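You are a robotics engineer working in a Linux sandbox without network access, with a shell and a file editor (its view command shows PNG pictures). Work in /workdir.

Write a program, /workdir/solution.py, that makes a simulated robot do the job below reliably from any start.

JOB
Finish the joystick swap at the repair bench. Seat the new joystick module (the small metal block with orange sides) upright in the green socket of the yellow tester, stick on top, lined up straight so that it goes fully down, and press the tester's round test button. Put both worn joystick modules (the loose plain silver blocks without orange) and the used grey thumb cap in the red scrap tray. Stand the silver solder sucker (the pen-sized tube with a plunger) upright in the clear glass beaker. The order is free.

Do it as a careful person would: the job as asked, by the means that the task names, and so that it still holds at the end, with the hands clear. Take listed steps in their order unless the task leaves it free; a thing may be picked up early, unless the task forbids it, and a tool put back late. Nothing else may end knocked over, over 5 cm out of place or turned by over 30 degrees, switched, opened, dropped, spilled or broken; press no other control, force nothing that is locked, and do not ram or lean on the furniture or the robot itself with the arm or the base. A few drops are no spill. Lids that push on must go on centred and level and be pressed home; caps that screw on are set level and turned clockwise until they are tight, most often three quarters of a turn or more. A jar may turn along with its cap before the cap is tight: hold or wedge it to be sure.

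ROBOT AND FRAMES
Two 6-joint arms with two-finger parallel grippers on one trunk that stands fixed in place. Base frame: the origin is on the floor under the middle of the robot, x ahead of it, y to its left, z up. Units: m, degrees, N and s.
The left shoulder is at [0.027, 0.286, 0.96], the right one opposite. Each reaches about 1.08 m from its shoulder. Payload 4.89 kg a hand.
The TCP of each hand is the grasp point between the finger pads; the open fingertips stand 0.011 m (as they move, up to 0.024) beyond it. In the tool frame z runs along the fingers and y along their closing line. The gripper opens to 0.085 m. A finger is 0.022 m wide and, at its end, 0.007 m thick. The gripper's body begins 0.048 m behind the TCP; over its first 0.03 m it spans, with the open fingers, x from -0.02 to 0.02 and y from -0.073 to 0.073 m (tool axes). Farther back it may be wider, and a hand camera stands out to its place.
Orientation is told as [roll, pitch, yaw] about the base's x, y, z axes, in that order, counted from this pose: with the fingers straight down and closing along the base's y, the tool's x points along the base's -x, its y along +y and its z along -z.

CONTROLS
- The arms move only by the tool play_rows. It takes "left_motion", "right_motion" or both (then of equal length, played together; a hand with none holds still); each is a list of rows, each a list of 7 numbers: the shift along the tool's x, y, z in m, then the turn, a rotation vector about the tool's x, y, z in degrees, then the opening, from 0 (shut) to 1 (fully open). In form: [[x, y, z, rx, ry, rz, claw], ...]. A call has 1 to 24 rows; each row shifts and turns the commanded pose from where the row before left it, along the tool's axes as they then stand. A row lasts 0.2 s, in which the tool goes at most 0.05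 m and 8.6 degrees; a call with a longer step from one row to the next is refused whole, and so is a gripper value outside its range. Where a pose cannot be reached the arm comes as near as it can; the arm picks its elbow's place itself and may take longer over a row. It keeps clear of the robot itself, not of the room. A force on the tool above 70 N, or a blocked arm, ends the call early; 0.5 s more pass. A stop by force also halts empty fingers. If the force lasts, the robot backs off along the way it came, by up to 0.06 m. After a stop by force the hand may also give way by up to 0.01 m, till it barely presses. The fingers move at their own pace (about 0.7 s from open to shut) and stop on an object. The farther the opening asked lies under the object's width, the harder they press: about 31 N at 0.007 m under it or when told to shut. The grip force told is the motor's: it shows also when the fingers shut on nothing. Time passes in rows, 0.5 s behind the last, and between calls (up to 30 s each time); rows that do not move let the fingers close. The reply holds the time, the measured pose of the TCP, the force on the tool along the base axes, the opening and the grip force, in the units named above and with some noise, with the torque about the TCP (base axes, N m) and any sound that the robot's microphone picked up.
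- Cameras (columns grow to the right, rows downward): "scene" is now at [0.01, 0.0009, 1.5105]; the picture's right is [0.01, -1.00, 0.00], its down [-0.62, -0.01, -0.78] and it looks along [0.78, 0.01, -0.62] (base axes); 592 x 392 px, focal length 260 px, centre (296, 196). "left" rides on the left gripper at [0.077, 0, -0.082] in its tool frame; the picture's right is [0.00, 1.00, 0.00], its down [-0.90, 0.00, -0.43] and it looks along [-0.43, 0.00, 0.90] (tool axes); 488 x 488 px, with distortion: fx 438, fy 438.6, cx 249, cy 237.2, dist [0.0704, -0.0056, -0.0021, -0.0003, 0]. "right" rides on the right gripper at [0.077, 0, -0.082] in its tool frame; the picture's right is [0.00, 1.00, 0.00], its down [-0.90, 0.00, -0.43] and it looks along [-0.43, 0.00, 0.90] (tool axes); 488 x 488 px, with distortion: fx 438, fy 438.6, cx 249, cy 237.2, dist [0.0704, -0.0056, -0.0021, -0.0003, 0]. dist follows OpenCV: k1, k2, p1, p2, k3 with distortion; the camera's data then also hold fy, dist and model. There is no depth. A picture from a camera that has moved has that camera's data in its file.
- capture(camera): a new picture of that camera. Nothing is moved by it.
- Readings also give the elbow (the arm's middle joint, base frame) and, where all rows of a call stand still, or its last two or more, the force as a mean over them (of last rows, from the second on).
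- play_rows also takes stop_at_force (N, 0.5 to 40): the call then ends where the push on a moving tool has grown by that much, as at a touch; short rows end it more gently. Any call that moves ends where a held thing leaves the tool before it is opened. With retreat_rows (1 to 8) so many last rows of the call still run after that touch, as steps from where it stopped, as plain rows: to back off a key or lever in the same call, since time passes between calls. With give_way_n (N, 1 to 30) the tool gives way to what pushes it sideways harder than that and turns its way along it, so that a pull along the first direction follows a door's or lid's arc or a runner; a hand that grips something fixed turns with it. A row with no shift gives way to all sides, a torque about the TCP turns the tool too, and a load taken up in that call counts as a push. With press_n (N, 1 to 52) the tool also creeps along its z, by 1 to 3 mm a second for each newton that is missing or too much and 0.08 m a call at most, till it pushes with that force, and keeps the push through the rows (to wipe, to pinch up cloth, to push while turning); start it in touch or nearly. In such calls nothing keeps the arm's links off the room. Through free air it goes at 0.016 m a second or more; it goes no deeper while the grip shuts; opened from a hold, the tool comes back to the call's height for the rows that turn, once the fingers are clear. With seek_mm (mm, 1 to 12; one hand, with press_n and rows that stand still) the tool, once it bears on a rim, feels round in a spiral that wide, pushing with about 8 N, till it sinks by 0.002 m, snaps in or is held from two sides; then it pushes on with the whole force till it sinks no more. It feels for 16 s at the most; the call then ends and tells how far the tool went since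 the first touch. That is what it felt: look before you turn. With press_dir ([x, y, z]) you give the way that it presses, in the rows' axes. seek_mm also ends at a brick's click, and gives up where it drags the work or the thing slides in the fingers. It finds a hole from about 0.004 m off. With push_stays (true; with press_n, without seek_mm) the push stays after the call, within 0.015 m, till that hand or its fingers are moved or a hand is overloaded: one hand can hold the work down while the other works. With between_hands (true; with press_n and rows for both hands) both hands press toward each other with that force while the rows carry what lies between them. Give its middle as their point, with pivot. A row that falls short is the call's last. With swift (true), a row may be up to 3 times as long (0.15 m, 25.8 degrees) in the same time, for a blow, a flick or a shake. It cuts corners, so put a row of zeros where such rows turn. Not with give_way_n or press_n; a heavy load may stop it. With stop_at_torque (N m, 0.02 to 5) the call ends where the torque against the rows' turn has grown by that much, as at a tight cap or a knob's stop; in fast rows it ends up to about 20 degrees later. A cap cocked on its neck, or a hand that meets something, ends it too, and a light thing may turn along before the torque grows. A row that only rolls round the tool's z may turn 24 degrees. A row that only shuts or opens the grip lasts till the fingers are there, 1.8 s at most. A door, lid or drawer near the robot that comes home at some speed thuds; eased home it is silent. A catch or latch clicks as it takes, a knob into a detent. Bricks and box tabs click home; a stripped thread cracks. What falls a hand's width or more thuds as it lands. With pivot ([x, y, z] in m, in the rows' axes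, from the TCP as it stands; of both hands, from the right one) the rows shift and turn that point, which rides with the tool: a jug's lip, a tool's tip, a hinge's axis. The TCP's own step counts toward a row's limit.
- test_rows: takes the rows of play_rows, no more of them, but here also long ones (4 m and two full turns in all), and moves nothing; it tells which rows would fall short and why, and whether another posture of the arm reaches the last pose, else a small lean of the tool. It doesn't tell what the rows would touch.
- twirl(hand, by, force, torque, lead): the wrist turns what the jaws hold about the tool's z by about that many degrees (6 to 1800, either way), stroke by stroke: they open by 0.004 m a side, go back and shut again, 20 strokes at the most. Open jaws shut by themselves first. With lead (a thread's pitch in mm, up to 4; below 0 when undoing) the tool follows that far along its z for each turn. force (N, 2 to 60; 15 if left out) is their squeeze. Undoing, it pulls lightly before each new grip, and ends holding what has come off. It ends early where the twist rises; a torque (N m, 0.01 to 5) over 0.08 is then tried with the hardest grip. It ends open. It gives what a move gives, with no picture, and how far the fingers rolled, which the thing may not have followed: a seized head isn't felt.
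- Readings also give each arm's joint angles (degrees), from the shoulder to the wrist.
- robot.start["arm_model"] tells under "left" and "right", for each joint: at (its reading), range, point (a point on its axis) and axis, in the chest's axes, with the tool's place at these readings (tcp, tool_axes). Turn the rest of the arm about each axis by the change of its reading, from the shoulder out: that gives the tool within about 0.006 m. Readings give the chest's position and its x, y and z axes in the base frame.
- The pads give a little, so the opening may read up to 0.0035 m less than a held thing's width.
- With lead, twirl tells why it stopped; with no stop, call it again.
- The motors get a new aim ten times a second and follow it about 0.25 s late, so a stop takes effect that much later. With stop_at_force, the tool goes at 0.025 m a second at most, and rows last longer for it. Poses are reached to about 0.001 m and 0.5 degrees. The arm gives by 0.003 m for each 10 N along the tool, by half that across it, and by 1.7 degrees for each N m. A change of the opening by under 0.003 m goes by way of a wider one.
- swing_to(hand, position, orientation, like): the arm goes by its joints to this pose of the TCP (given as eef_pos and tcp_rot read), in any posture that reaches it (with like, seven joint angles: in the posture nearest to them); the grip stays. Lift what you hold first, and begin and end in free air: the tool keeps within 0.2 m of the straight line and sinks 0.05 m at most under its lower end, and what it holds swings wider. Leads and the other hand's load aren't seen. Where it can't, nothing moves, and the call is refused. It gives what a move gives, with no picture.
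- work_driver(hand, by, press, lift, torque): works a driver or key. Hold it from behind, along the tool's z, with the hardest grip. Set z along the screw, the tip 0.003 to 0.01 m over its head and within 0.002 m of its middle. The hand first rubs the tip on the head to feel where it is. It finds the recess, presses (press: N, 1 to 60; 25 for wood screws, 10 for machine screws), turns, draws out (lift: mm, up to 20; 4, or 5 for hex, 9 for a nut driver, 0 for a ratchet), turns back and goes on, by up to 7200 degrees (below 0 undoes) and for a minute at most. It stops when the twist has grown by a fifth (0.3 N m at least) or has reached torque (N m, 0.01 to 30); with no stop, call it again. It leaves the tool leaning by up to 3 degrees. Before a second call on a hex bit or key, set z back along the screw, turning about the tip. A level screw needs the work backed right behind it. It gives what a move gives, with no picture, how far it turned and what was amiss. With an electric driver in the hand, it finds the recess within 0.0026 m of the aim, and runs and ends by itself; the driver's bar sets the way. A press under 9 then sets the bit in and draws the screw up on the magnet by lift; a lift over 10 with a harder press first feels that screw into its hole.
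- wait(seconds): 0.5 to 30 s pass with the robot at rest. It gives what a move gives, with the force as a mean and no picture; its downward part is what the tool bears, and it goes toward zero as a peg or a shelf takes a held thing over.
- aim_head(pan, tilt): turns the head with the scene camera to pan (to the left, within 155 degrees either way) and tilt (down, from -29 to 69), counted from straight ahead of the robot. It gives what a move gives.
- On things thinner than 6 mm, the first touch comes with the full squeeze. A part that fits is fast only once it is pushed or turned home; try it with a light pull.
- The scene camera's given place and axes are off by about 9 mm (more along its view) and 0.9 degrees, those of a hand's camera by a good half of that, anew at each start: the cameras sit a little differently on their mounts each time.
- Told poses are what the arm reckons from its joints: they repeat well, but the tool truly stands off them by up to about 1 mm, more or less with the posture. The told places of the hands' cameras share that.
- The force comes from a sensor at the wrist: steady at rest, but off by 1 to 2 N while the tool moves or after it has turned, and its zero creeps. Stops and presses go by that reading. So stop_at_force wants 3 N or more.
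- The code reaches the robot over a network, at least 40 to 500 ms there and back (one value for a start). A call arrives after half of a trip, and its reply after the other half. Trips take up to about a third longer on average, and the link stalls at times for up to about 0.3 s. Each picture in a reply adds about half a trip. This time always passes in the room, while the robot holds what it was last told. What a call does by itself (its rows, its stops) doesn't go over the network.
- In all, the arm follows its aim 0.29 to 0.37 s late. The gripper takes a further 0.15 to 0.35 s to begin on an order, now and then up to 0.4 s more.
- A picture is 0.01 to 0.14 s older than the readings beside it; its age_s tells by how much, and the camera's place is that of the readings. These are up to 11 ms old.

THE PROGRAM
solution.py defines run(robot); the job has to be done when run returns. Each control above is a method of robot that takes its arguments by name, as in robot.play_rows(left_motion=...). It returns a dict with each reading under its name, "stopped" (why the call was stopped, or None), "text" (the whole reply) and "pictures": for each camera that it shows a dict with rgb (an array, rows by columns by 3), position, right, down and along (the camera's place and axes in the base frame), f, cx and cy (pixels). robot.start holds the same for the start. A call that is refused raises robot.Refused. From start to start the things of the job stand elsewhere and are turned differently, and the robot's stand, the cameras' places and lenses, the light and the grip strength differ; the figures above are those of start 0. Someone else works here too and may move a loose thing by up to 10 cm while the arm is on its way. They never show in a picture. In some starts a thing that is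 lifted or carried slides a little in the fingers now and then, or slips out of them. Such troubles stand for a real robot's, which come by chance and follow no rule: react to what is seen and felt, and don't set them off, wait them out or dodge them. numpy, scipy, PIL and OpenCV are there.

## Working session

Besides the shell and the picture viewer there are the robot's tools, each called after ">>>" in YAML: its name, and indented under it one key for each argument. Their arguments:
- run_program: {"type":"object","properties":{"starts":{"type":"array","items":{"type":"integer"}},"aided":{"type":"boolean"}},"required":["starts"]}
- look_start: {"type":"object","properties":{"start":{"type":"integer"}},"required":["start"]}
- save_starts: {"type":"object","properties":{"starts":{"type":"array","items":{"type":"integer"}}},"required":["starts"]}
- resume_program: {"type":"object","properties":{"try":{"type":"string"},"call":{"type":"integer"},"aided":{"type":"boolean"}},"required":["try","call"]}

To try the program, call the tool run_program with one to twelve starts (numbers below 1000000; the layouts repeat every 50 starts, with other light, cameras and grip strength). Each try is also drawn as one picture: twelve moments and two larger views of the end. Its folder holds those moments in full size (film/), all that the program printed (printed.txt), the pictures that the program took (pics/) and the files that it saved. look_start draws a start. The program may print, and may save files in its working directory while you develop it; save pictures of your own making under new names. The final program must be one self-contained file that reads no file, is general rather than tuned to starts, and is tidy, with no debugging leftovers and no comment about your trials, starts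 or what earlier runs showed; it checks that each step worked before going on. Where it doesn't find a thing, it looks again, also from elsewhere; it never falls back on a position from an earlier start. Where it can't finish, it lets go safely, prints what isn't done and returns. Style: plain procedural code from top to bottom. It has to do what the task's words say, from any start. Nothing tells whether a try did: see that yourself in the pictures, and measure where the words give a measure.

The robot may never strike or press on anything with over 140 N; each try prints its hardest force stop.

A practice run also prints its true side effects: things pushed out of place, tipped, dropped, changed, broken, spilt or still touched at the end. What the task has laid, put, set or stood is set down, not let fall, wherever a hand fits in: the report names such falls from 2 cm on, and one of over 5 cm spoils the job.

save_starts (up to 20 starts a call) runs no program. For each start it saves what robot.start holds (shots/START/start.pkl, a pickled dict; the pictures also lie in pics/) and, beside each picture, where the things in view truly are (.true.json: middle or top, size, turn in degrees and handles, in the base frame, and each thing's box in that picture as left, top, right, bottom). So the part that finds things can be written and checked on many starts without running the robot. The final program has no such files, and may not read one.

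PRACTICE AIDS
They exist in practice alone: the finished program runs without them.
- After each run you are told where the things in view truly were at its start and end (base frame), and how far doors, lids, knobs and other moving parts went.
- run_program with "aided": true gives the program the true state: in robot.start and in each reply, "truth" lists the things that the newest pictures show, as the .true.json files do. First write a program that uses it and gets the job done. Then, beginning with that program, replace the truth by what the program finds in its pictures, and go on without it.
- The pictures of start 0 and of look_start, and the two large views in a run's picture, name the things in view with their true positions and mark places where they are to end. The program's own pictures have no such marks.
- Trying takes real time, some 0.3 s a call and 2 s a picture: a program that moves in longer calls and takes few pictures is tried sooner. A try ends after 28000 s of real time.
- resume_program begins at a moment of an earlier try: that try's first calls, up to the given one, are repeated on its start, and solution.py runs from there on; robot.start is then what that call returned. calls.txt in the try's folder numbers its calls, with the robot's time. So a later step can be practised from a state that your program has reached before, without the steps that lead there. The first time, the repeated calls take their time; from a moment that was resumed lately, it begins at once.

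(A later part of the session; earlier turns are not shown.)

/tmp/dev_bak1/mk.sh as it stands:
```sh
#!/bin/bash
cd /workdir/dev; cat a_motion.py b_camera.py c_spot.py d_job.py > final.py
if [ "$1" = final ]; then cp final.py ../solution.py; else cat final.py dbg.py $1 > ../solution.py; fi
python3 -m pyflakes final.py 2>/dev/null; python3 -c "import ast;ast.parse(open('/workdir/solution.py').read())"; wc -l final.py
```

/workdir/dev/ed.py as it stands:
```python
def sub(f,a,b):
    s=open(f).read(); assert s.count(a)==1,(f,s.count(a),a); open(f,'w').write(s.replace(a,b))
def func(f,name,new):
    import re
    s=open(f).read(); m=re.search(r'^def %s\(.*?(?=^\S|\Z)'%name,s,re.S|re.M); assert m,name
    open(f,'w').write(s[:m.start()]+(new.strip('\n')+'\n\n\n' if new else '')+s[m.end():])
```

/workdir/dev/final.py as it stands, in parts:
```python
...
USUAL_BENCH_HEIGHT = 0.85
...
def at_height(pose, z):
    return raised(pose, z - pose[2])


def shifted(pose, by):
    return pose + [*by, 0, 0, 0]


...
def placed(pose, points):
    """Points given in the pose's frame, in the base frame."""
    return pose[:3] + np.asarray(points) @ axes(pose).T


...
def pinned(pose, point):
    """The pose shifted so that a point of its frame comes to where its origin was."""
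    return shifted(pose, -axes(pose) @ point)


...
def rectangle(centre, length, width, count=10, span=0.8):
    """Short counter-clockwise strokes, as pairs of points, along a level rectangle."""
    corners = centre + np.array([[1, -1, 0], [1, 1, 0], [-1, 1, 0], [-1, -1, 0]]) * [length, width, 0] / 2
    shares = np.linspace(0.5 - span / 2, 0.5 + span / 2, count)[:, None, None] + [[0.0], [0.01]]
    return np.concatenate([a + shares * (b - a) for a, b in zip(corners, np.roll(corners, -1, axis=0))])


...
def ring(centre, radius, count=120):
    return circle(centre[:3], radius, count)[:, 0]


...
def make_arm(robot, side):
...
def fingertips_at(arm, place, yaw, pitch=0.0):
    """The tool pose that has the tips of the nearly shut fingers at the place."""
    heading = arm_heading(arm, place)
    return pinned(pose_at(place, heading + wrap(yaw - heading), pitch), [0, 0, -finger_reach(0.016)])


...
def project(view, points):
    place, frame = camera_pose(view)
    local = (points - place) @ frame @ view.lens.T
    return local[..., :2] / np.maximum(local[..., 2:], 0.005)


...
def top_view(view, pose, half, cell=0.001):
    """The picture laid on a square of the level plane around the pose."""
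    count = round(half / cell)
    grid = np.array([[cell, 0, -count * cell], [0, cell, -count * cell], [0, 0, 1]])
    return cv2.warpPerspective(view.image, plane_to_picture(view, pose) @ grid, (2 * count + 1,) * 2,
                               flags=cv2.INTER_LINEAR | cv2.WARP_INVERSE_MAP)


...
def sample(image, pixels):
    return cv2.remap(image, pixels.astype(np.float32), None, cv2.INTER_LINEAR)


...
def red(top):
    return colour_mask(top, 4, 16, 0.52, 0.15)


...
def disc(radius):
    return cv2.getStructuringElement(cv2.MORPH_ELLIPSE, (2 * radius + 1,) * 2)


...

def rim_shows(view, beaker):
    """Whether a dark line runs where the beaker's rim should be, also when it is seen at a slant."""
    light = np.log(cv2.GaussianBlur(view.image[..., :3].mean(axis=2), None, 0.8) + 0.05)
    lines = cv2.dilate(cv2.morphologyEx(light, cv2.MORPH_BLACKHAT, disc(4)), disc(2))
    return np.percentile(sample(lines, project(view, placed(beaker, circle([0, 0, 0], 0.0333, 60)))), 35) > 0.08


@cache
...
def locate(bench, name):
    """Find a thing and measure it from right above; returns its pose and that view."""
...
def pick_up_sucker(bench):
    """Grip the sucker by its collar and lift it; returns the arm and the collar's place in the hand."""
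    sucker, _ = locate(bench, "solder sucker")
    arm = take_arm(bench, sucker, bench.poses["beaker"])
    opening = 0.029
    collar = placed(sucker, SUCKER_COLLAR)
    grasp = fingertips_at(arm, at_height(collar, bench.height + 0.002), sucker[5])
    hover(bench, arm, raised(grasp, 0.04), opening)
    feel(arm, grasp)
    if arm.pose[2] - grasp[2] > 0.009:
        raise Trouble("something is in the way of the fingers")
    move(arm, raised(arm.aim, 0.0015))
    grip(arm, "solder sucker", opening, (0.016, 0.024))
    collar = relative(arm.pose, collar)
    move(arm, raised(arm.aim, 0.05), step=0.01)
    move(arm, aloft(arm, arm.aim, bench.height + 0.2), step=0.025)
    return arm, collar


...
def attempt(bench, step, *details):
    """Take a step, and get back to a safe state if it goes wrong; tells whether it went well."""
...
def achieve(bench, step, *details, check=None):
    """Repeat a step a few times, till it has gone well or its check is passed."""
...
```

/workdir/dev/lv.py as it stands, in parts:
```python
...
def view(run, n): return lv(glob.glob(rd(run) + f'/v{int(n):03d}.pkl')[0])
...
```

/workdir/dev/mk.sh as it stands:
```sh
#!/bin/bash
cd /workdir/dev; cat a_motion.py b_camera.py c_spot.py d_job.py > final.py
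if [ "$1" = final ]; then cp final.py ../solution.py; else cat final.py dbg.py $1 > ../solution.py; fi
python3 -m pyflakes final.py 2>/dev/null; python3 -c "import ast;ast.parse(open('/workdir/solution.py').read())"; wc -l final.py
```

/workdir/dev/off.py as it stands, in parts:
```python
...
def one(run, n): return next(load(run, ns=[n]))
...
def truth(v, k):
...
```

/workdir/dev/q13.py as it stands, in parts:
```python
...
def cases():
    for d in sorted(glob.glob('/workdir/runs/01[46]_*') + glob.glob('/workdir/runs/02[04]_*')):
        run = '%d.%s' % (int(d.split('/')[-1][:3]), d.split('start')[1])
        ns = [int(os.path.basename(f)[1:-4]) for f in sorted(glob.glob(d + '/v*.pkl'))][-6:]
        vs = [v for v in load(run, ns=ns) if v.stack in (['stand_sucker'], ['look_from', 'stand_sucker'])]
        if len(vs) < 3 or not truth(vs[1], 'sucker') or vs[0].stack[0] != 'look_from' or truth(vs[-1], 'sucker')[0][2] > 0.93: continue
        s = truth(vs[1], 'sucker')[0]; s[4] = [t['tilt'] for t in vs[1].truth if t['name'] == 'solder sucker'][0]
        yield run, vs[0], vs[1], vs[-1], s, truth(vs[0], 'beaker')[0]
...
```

View /workdir/dev/v.png

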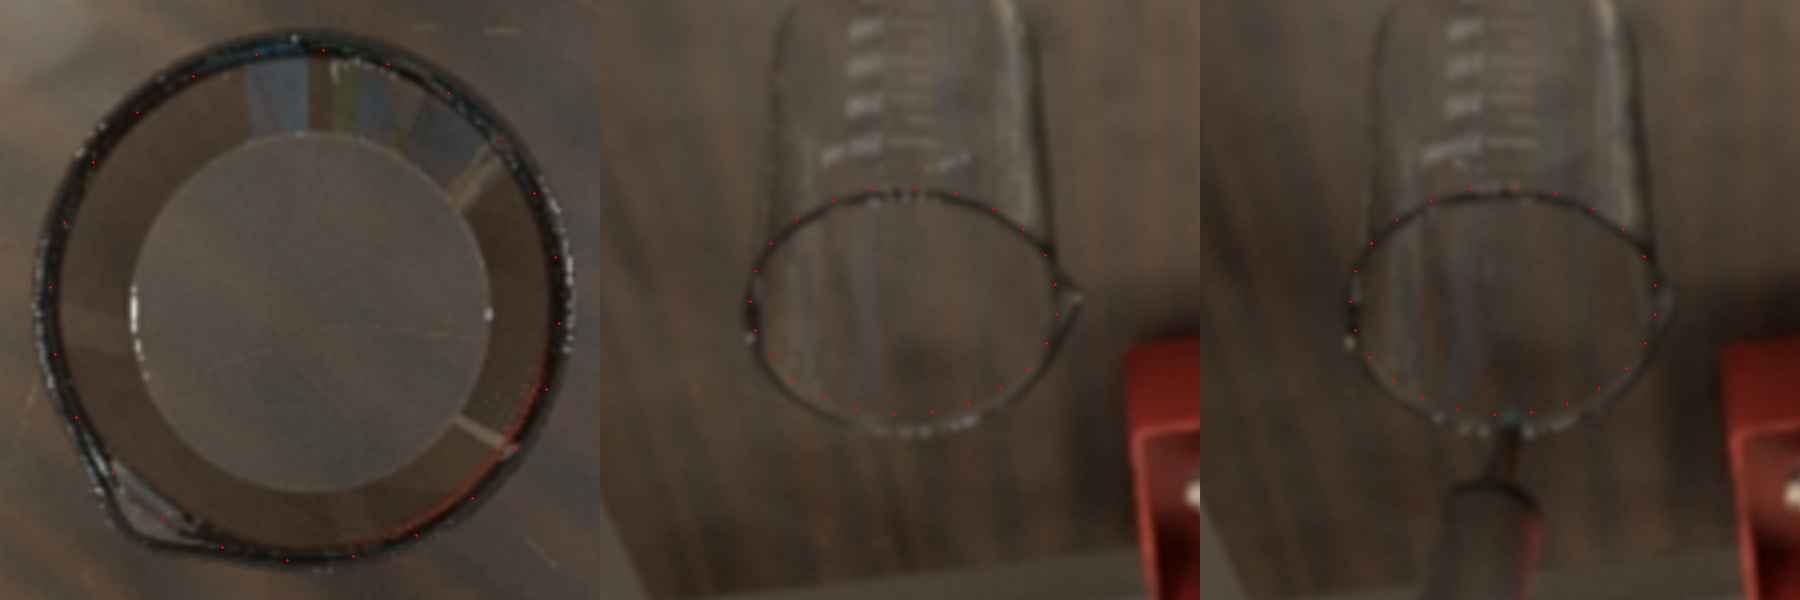

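```bash
cd /workdir/dev; cat > q15.py <<'E'
from q13 import *
def maps(view):
    light = np.log(cv2.GaussianBlur(view.image[..., :3].mean(axis=2), None, 0.8) + 0.05)
    bh = cv2.morphologyEx(light, cv2.MORPH_BLACKHAT, disc(4))
    return [np.clip(bh / 0.1 - 0.4, 0, 1), np.clip(cv2.dilate(bh, disc(1)) / 0.1 - 0.5, 0, 1), np.clip(bh / 0.15 - 0.3, 0, 1), np.clip(cv2.dilate(bh, disc(1)) / 0.15 - 0.4, 0, 1)]
def score(view, M, beaker, r, span=0.006):
    st = np.arange(-span, span + 1e-4, 0.001)
    shifts = np.array([[x, y, 0] for x in st for y in st])
    px = project(view, shifts[:, None] + ring(beaker, r, 60))
    return [sample(m, px).mean(axis=1).max() for m in M]
def allc():
    for run, e, h, l, s, b in cases(): yield run, h, b
    for n in (226, 252, 295):
        v = one('32.1215', n); yield '1215', v, truth(v, 'beaker')[0]
R = []
for run, h, b in allc():
    b = at_height(b, 0.9444); M = maps(h)
    row = []
    for r in (0.0333, 0.0345):
        row.append([score(h, M, b, r), np.max([score(h, M, shifted(b, d), r) for rad in (0.025, 0.04, 0.06, 0.08, 0.1) for d in ring([0, 0, 0], rad, 16)], axis=0),
         np.percentile([score(h, M, shifted(b, d), r) for rad in (0.025, 0.04, 0.06, 0.08, 0.1) for d in ring([0, 0, 0], rad, 16)], 90, axis=0)])
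    R.append(row)
R = np.array(R); print(len(R)); np.set_printoptions(precision=2)
for i, r in enumerate((0.0333, 0.0345)):
    for k, n in enumerate(['true', 'false max', 'false 90']):
        print(r, n, *np.percentile(R[:, i, k], [0, 10, 50, 90, 100], axis=0).T)
print(R[-3:, :, 0])
E
time python3 q15.py; grep -h "heard" /workdir/runs/0[12][0-9]_*/log.txt | grep -v " 8.0 " | awk '{for(i=1;i<=NF;i++) if($i=="w") print $5, $(i+1), $(i+2), $(i+3), $(i+4)}' | sort | uniq -c | sort -rn | head -30; ls /workdir/runs/032_start1215 | grep -v pkl
```

```text
44
0.0333 true [0.45 0.51 0.6  0.68 0.77] [0.54 0.61 0.74 0.82 0.92] [0.39 0.45 0.55 0.66 0.69] [0.48 0.56 0.67 0.76 0.87]
0.0333 false max [0.2  0.23 0.28 0.37 0.47] [0.23 0.3  0.36 0.47 0.58] [0.17 0.19 0.22 0.3  0.4 ] [0.2  0.23 0.28 0.41 0.47]
0.0333 false 90 [0.15 0.18 0.2  0.28 0.35] [0.2  0.23 0.26 0.36 0.44] [0.12 0.14 0.16 0.23 0.28] [0.15 0.18 0.21 0.29 0.36]
0.0345 true [0.48 0.56 0.73 0.82 0.91] [0.59 0.67 0.85 0.92 0.97] [0.41 0.5  0.67 0.78 0.86] [0.49 0.6  0.79 0.9  0.93]
0.0345 false max [0.19 0.23 0.26 0.36 0.46] [0.23 0.28 0.34 0.46 0.57] [0.17 0.18 0.22 0.3  0.38] [0.2  0.23 0.27 0.37 0.46]
0.0345 false 90 [0.14 0.17 0.2  0.28 0.33] [0.19 0.22 0.25 0.35 0.43] [0.11 0.14 0.16 0.23 0.26] [0.14 0.18 0.21 0.29 0.33]
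[[[0.48 0.56 0.41 0.49]
  [0.52 0.64 0.44 0.53]]

 [[0.46 0.55 0.39 0.48]
  [0.49 0.62 0.42 0.53]]

 [[0.45 0.54 0.4  0.48]
  [0.48 0.59 0.41 0.49]]]
      7 2 0.0323 ['heard: thud'] q
      6 2 0.0324 ['heard: thud'] q
      5 2 0.032 ['heard: thud'] q
      2 2 0.0304 ['heard: thud, thud']
      1 4 0.0 ['heard: thud'] q
      1 24 0.0 ['heard: thud'] q
      1 2 0.0325 ['heard: thud'] q
      1 2 0.0318 ['heard: thud'] q
      1 2 0.0317 ['heard: thud'] q
      1 2 0.0315 ['heard: thud'] q
      1 2 0.0299 ['heard: thud'] q
      1 14 0.0 ['heard: thud'] q
      1 13 0.0 31.1 q [37.5,
      1 13 0.0 30.1 q [32.5,
      1 13 0.0 26.9 q [38.4,
      1 13 0.0 25.8 q [41.7,
      1 13 0.0 24.4 q [41.6,
      1 13 0.0 23.4 q [41.3,
      1 13 0.0 20.8 q [35.8,
      1 13 0.0 19.6 q [41.3,
      1 13 0.0 16.5 q [41.7,
      1 13 0.0 14.0 q [38.5,
      1 13 0.0 12.0 q [34.9,
      1 13 0.0 10.5 q [44.4,
calls.txt
film
film.png
log.txt
pics
printed.txt
solution.py
real	0m15.158s
user	0m15.179s
sys	0m0.928s
```

```bash
cd /workdir/runs; grep -c "heard: thud" 0*/log.txt | grep -v ":0" | tr '\n' ' '; echo; grep "heard: click" 0*/log.txt | grep -v " 8.0 \[" | grep -v " 13 " | cut -c1-220 | head -20; cat 031_start1215/printed.txt; cd ../dev; python3 - <<'E'
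from off import *
for n in (214,283,308):
    v=one('32.1215',n)
    print([t for t in v.truth if 'sucker' in t['name']])
ims=[]
for n in (214,283,308):
    v=one('32.1215',n); s=truth(v,'sucker')[0]
    ims.append((top_view(v,s,0.13,0.0003)[300:-300,:,2::-1]*255).astype(np.uint8))
cv2.imwrite('v.png',np.vstack(ims))
E
```

```text
019_start32/log.txt:1 019_start33/log.txt:1 019_start34/log.txt:1 021_start49/log.txt:3 021_start50/log.txt:2 021_start51/log.txt:2 021_start52/log.txt:1 021_start53/log.txt:2 021_start54/log.txt:2 021_start58/log.txt:2 023_start49/log.txt:3 023_start50/log.txt:2 023_start53/log.txt:2 023_start54/log.txt:2 023_start58/log.txt:1 024_start99/log.txt:1 
032_start1215/log.txt:288 play_rows 584.8 right 2  [0.6342, -0.1212, 0.8777] [-0.1, 0.2, -0.6] F [-0.1, -0.1, -0.1] w 0.02 ['heard: click'] q [15.6, 28.8, 0.0, 94.0, 122.6, 90.1, 16.2] 
032_start1215/log.txt:313 play_rows 642.5 right 2  [0.6354, -0.1196, 0.8779] [-0.4, 0.1, -2.2] F [-0.1, -0.7, -0.4] w 0.02 ['heard: click'] q [15.8, 29.0, 0.0, 93.6, 122.4, 90.4, 18.0] 
Trouble: the sucker is not seen over the beaker
Trouble: the sucker is not seen over the beaker
Trouble: the sucker is not seen over the beaker
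Trouble: the sucker is not seen over the beaker
Trouble: the solder sucker left the fingers
Trouble: stopped in row 1 (right hand): the held thing left the tool; the commanded pose is now the measured one
Not done: standing the solder sucker in the beaker.
[{'name': 'solder sucker', 'centre': [0.758, -0.133, 0.865], 'size': [0.02, 0.151, 0.02], 'yaw': -82.0, 'tilt': 0, 'foot_top_z': [0.855, 0.875]}, {'name': 'solder sucker release button', 'centre': [0.703, -0.141, 0.876], 'handles': [[0.703, -0.141, 0.879]], 'moves': 'slides', 'axis': [0.0, 0.0, -1.0], 'now': -0.0, 'shut_open': [0.0, 0.002]}]
[{'name': 'solder sucker', 'centre': [0.704, -0.124, 0.866], 'size': [0.02, 0.151, 0.02], 'yaw': -100.0, 'tilt': 68, 'foot_top_z': [0.848, 0.885]}, {'name': 'solder sucker release button', 'centre': [0.648, -0.113, 0.867], 'handles': [[0.648, -0.111, 0.868]], 'moves': 'slides', 'axis': [0.02, -0.92, -0.38], 'now': -0.0, 'shut_open': [0.0, 0.002]}]
[{'name': 'solder sucker', 'centre': [0.705, -0.124, 0.866], 'size': [0.02, 0.151, 0.02], 'yaw': -101.0, 'tilt': 67, 'foot_top_z': [0.848, 0.885]}, {'name': 'solder sucker release button', 'centre': [0.65, -0.112, 0.867], 'handles': [[0.65, -0.109, 0.868]], 'moves': 'slides', 'axis': [0.0, -0.92, -0.38], 'now': -0.0, 'shut_open': [0.0, 0.002]}]
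```

View /workdir/dev/v.png

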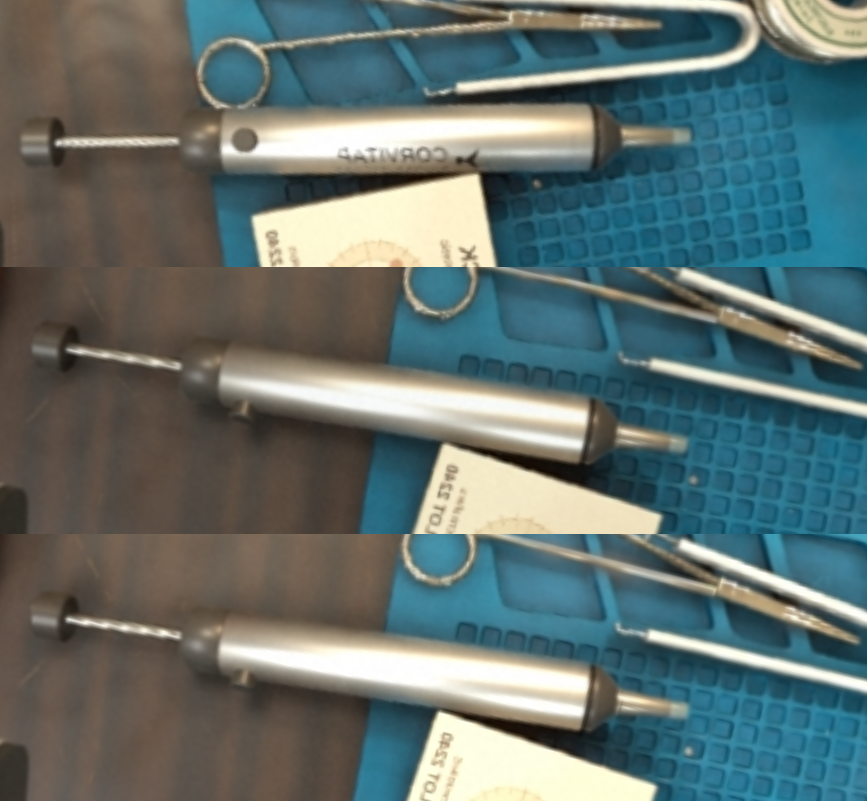

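```bash
cd /workdir/dev; cat > q16.py <<'E'
import glob,re,numpy as np
E=[]
for f in sorted(glob.glob('/workdir/runs/0*/log.txt')):
    t=None
    for l in open(f):
        if l.startswith('TRUTH solder'): 
            a=[float(x) for x in re.findall(r'-?\d+\.?\d*',l)]; t=a
        if l.startswith('> locate solder') and t:
            a=[float(x) for x in re.findall(r'-?\d+\.?\d*(?:e-?\+?\d+)?',l)]
            if len(a)<6: continue
            y=np.radians(a[5]); d=np.subtract(a[:2],t[:2])
            E.append([d@[np.cos(y),np.sin(y)]*1000, d@[-np.sin(y),np.cos(y)]*1000, t[4]])
E=np.array(E); print(len(E)); print(np.percentile(E,[0,5,25,50,75,95,100],axis=0).round(1).T)
E
python3 q16.py; cat slides.py | head -30; grep -h "match_barrel" /workdir/runs/0{14,16,19,20,24}_*/log.txt | awk '{print $(NF-2)}' | sort -n | tr '\n' ' '
```

```text
56
[[-2.1 -1.9 -1.2 -0.8  0.2  1.2  2. ]
 [-1.6 -1.  -0.7 -0.   0.7  1.5  2.3]
 [ 0.   0.   0.   0.   0.   0.  68. ]]
from off import *
import re
for d in sorted(sum([glob.glob('/workdir/runs/%03d_start*'%int(a)) for a in sys.argv[1:]],[])):
    o=[];seen=set(); known={}; hold=None; last={}
    for l in open(d+'/log.txt'):
        m=re.match(r'\d+ play_rows \S+ (\w+) \d+ \S* (\[.*?\]) (\[.*?\]).* w (\S+)',l)
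        if m:
            w=float(m[4])
            if w<0.0245 and last.get(m[1],1)>=0.0245: hold=np.array(eval(m[2])+eval(m[3])); at=dict(known); seen=set()
            last[m[1]]=w
        m=re.match(r'(\d+) capture',l)
        if not m: continue
        p=pickle.load(open(d+'/v%03d.pkl'%int(m[1]),'rb'))
        for t in p['truth']:
            if t['name'] in (NAMES['cap'],NAMES['module'],NAMES['worn']):
                k=t['name'][0]+str(t['size'][0])[-2:]; c=known[k]=np.array(t['centre'])
                if 0.003<p['width']<0.0245 and np.linalg.norm(c-p['tool'][:3])<0.04 and k not in seen and k in at:
                    seen.add(k); o.append('%s %3d%3.0f'%(k[0],t['tilt'],(relative(p['tool'],c)-relative(hold,at[k]))[2]*1000))
            if t['name']=='solder sucker' and p['stack'][0]=='stand_sucker': o.append('s%d'%t['tilt'])
    print(d[-11:].ljust(12),'|'.join(o))
-22.353 -22.353 -15.669 -9.586 3. 3. 3. 6. 6. 21. 76. 76.5 78. 78. 78. 78. 78. 78. 78. 78. 78.5 78.5 78.5 78.5 78.5 78.5 78.5 78.5 78.5 79. 79. 79. 79. 79. 79. 79. 79. 79. 79.5 79.5 79.5 79.5 79.5 79.5 80. 80. 80.5 80.5 80.5 81.5 81.5 82. 82.5 85. 86.5 231. 249. 258. 261. 261. 264. 267. 270. 273. 273. 276. 276. 276. 288. 291. 300. 309. 312. 321. 330. 339. 339. 342. 342. 342. 342. 342. 342. 342. 345. 345. 345. 351. 351. 351. 
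```

```bash
cd /workdir/dev; cat > /tmp/e.py <<'E'
from ed import *
func('c_spot.py','rim_shows','''def rim_shows(view, beaker):
    """Whether a dark line runs about where the beaker's rim should be, also when it is seen at a slant."""
    light = np.log(cv2.GaussianBlur(view.image[..., :3].mean(axis=2), None, 0.8) + 0.05)
    lines = np.clip(cv2.morphologyEx(light, cv2.MORPH_BLACKHAT, disc(4)) / 0.1 - 0.4, 0, 1)
    rims = [ring(beaker, 0.0345, 60) + [x, y, 0] for x, y in product(np.linspace(-0.006, 0.006, 13), repeat=2)]
    return sample(lines, project(view, np.array(rims))).mean(axis=1).max() > 0.33
''')
sub('d_job.py','''    sucker, _ = locate(bench, "solder sucker")
''','''    # Once handled it may have rolled over, so the fingers then keep farther back from its release button.
    setback = 0.003 if "solder sucker" in bench.poses else 0.0
    sucker, _ = locate(bench, "solder sucker")
''')
sub('d_job.py','''    grasp = fingertips_at(arm, at_height(collar, bench.height + 0.002), sucker[5])
''','''    grasp = pinned(fingertips_at(arm, at_height(collar, bench.height + 0.002), sucker[5]), [setback, 0, 0])
''')
E
PYTHONPATH=. python3 /tmp/e.py; cat > x8.py <<'E'
_MORE += ['rim_shows']
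def _run(robot):
    bench = SimpleNamespace(robot=robot, arms=[make_arm(robot, "right"), make_arm(robot, "left")],
                            height=USUAL_BENCH_HEIGHT, poses={}, surveys=[], dead_ends=[],
                            tray_contents=None, module_home=None)
    achieve(bench, get_bearings)
    locate(bench, "solder sucker")
    print('done', achieve(bench, stand_sucker))
    attempt(bench, recover)
E
./mk.sh x8.py; diff final.py final_v1.py
```

```text
1142 final.py
484c484
<     """Whether a dark line runs about where the beaker's rim should be, also when it is seen at a slant."""
---
>     """Whether a dark line runs where the beaker's rim should be, also when it is seen at a slant."""
486,488c486,487
<     lines = np.clip(cv2.morphologyEx(light, cv2.MORPH_BLACKHAT, disc(4)) / 0.1 - 0.4, 0, 1)
<     rims = [ring(beaker, 0.0345, 60) + [x, y, 0] for x, y in product(np.linspace(-0.006, 0.006, 13), repeat=2)]
<     return sample(lines, project(view, np.array(rims))).mean(axis=1).max() > 0.33
---
>     lines = cv2.dilate(cv2.morphologyEx(light, cv2.MORPH_BLACKHAT, disc(4)), disc(2))
>     return np.percentile(sample(lines, project(view, placed(beaker, circle([0, 0, 0], 0.0333, 60)))), 35) > 0.08
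1041,1042d1039
<     # Once handled it may have rolled over, so the fingers then keep farther back from its release button.
<     setback = 0.003 if "solder sucker" in bench.poses else 0.0
1047c1044
<     grasp = pinned(fingertips_at(arm, at_height(collar, bench.height + 0.002), sucker[5]), [setback, 0, 0])
---
>     grasp = fingertips_at(arm, at_height(collar, bench.height + 0.002), sucker[5])
```

>>> resume_program:
  try: "032_start1215"
  call: 276
  aided: true

```text
start 1215: the program ran to its end; ended at 716 s after 74 calls; force stops 0; side effects: none; picture: runs/033_start1215/film.png
truly, at the start (base frame, m): new joystick module middle [0.656, -0.004, 0.861], turned 60.0 degrees; tester socket top [0.47, 0.208, 0.878], turned -90.0 degrees; drift tester test button middle [0.448, 0.148, 0.88], slid to -0.0 (shut 0.0, open 0.002); worn joystick module middle [0.812, -0.099, 0.866], turned -114.0 degrees; scrap tray top [0.509, -0.168, 0.852], turned -1.0 degrees; worn joystick module middle [0.618, -0.032, 0.857], turned -90.0 degrees; used thumb cap middle [0.522, 0.073, 0.859], turned 165.0 degrees; solder sucker middle [0.758, -0.133, 0.865], turned -82.0 degrees; water beaker middle [0.415, -0.011, 0.897], turned 179.0 degrees; scrap tray middle [0.509, -0.168, 0.867], turned -1.0 degrees; solder sucker plunger middle [0.648, -0.149, 0.865], slid to -0.0 (shut 0.0, open 0.036); solder sucker release button middle [0.703, -0.141, 0.876], slid to -0.0 (shut 0.0, open 0.002); joystick carton middle [0.736, -0.087, 0.866], turned -92.0 degrees; stick drift tester middle [0.47, 0.17, 0.867], turned -90.0 degrees; ring forceps middle [0.761, -0.162, 0.857], turned -90.0 degrees; forceps arm middle [0.749, -0.181, 0.857], turned to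 0.0 degrees (shut 0.0, open 32.0)
truly, at the end (base frame, m): new joystick module middle [0.47, 0.208, 0.889], turned -91.0 degrees; tester socket top [0.47, 0.208, 0.878], turned -90.0 degrees; drift tester test button middle [0.448, 0.148, 0.88], slid to -0.0 (shut 0.0, open 0.002); worn joystick module middle [0.483, -0.165, 0.863], turned 177.0 degrees; scrap tray top [0.509, -0.168, 0.852], turned -1.0 degrees; worn joystick module middle [0.509, -0.167, 0.859], turned -93.0 degrees; used thumb cap middle [0.539, -0.169, 0.861], turned 72.0 degrees; solder sucker middle [0.405, -0.012, 0.921], turned -41.0 degrees; water beaker middle [0.415, -0.011, 0.897], turned 179.0 degrees; board brush middle [0.595, 0.65, 0.867], turned -10.0 degrees
truly, parts that move: drift tester test button slides from 0 (shut) to 2 (open) mm: -0 at the start, -0 to 1.4 on the way, -0 at the end; solder sucker plunger slides from 0 (shut) to 36 (open) mm: -0 at the start, -0 to -0 on the way, -0 at the end; solder sucker release button slides from 0 (shut) to 2 (open) mm: -0 at the start, -0 to -0 on the way, -0 at the end; forceps arm turns from 0 (shut) to 32 (open) degrees: 0 at the start, 0 to 0 on the way, 0 at the end; tweezers leg turns from 0 (shut) to 4 (open) degrees: -0 at the start, -0 to -0 on the way, -0 at the end; long jaw clamp screw turns from 0 (shut) to 720 (open) degrees: 1.3 at the start, 1.3 to 1.4 on the way, 1.4 at the end; holder cradle turns from 0 (shut) to 40 (open) degrees: -0 at the start, -0 to -0 on the way, -0 at the end; short holder jaw slides from 0 (shut) to 1 (open) mm: 0 at the start, 0 to 0 on the way, 0 at the end
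done True
```

```bash
cd /workdir/dev; ./mk.sh final; cat > q17.py <<'E'
from off import *
import re, collections
S=collections.defaultdict(list)
for d in sorted(glob.glob('/workdir/runs/01[469]_*') + glob.glob('/workdir/runs/02[04]_*')+ glob.glob('/workdir/runs/032_*')):
    run = '%d.%s' % (int(d.split('/')[-1][:3]), d.split('start')[1])
    st=None; last=None; tray=None
    for l in open(d+'/log.txt'):
        m=re.match(r'(\d+) capture \w+ (.*)',l)
        if m:
            st=[s for s in eval(m[2]) if s!='look_from'][0]
            if st=='scrap':
                v=one(run,int(m[1])); rim = sample(v.image, project(v, placed(tray, rectangle([0, 0, -0.002], 0.101, 0.093, 30))))
                S['tray under'].append((red(rim).sum()/rim[...,3].sum(),run))
        if l.startswith('> locate tray'): tray=np.array([float(x) for x in l.split('[')[1].split(']')[0].split()])
        m=re.match(r'> (fit_plate|fit_tester) -> \(\[.*?\] ([\d.]+)',l)
        if m: S[m[1]+' '+st].append((float(m[2]),run))
        if l.startswith('> look_into_tray'):
            n=int(l.split()[-1])
            if last is not None: S['tray gain'].append((n-last,run))
            last=n
        if l.startswith('> finds_in'): lastf=l
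        m=re.match(r'> locate (.*) -> \((\[.*?\])',l)
        if m:
            k=lastf.split(m[2])
            if len(k)>1: S['loc '+m[1]].append((float(k[1].split(')')[0]),run))
for k,v in S.items():
    v.sort(); print(k.ljust(28),len(v),' '.join('%.2f@%s'%x for x in v[:5]),'| p10 %.2f med %.2f'%(v[len(v)//10][0],v[len(v)//2][0]))
E
python3 q17.py
```

```text
1142 final.py
loc tester                   254 2.00@14.13 2.00@14.13 2.00@14.13 2.00@14.13 2.00@14.14 | p10 2.00 med 2.00
fit_tester calibrate         525 0.19@14.15 0.19@14.15 0.19@14.15 0.21@14.15 0.21@14.15 | p10 1.00 med 1.00
loc beaker                   159 1.41@20.42 1.42@20.42 1.57@24.99 1.57@24.99 1.57@24.99 | p10 1.62 med 1.74
loc tray                     232 1.72@24.83 1.74@24.83 1.74@24.83 1.74@24.83 1.75@16.25 | p10 1.77 med 1.81
fit_tester look_down         62 0.88@16.15 0.88@16.15 0.88@16.15 0.88@16.26 0.88@16.26 | p10 0.88 med 1.00
loc new module               91 1.00@19.33 1.00@19.36 1.03@19.26 1.03@19.33 1.09@19.23 | p10 1.14 med 1.24
fit_plate pick_up_module     71 0.69@16.26 0.72@16.26 0.72@16.28 0.72@19.23 0.73@16.26 | p10 0.75 med 0.88
fit_tester seat_module       89 0.24@16.26 0.24@16.26 0.25@16.26 0.25@16.26 0.25@16.26 | p10 0.25 med 0.53
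fit_plate seat_module        89 0.27@20.47 0.59@16.24 0.59@24.60 0.61@16.24 0.61@16.26 | p10 0.64 med 0.75
fit_tester check_socket      89 0.60@16.15 0.65@16.24 0.71@16.26 0.71@16.26 0.71@16.26 | p10 0.78 med 0.99
fit_plate check_socket       89 0.12@20.43 0.16@19.36 0.17@19.33 0.17@19.34 0.17@19.34 | p10 0.19 med 0.91
loc thumb cap                55 1.30@14.20 1.30@20.43 1.31@16.26 1.31@19.26 1.31@24.86 | p10 1.31 med 1.32
tray under                   136 0.90@14.13 0.93@14.16 0.97@24.82 0.97@19.32 1.01@24.60 | p10 1.02 med 1.29
tray gain                    182 -22.00@19.33 -20.00@19.26 -16.00@19.26 -16.00@19.26 -15.00@19.23 | p10 0.00 med 302.00
loc worn module              115 2.36@19.34 2.39@19.33 2.48@19.32 2.77@24.83 2.80@14.13 | p10 2.84 med 3.04
loc solder sucker            52 1.36@14.16 1.39@16.16 1.43@16.31 1.44@24.84 1.47@20.47 | p10 1.47 med 1.51
```

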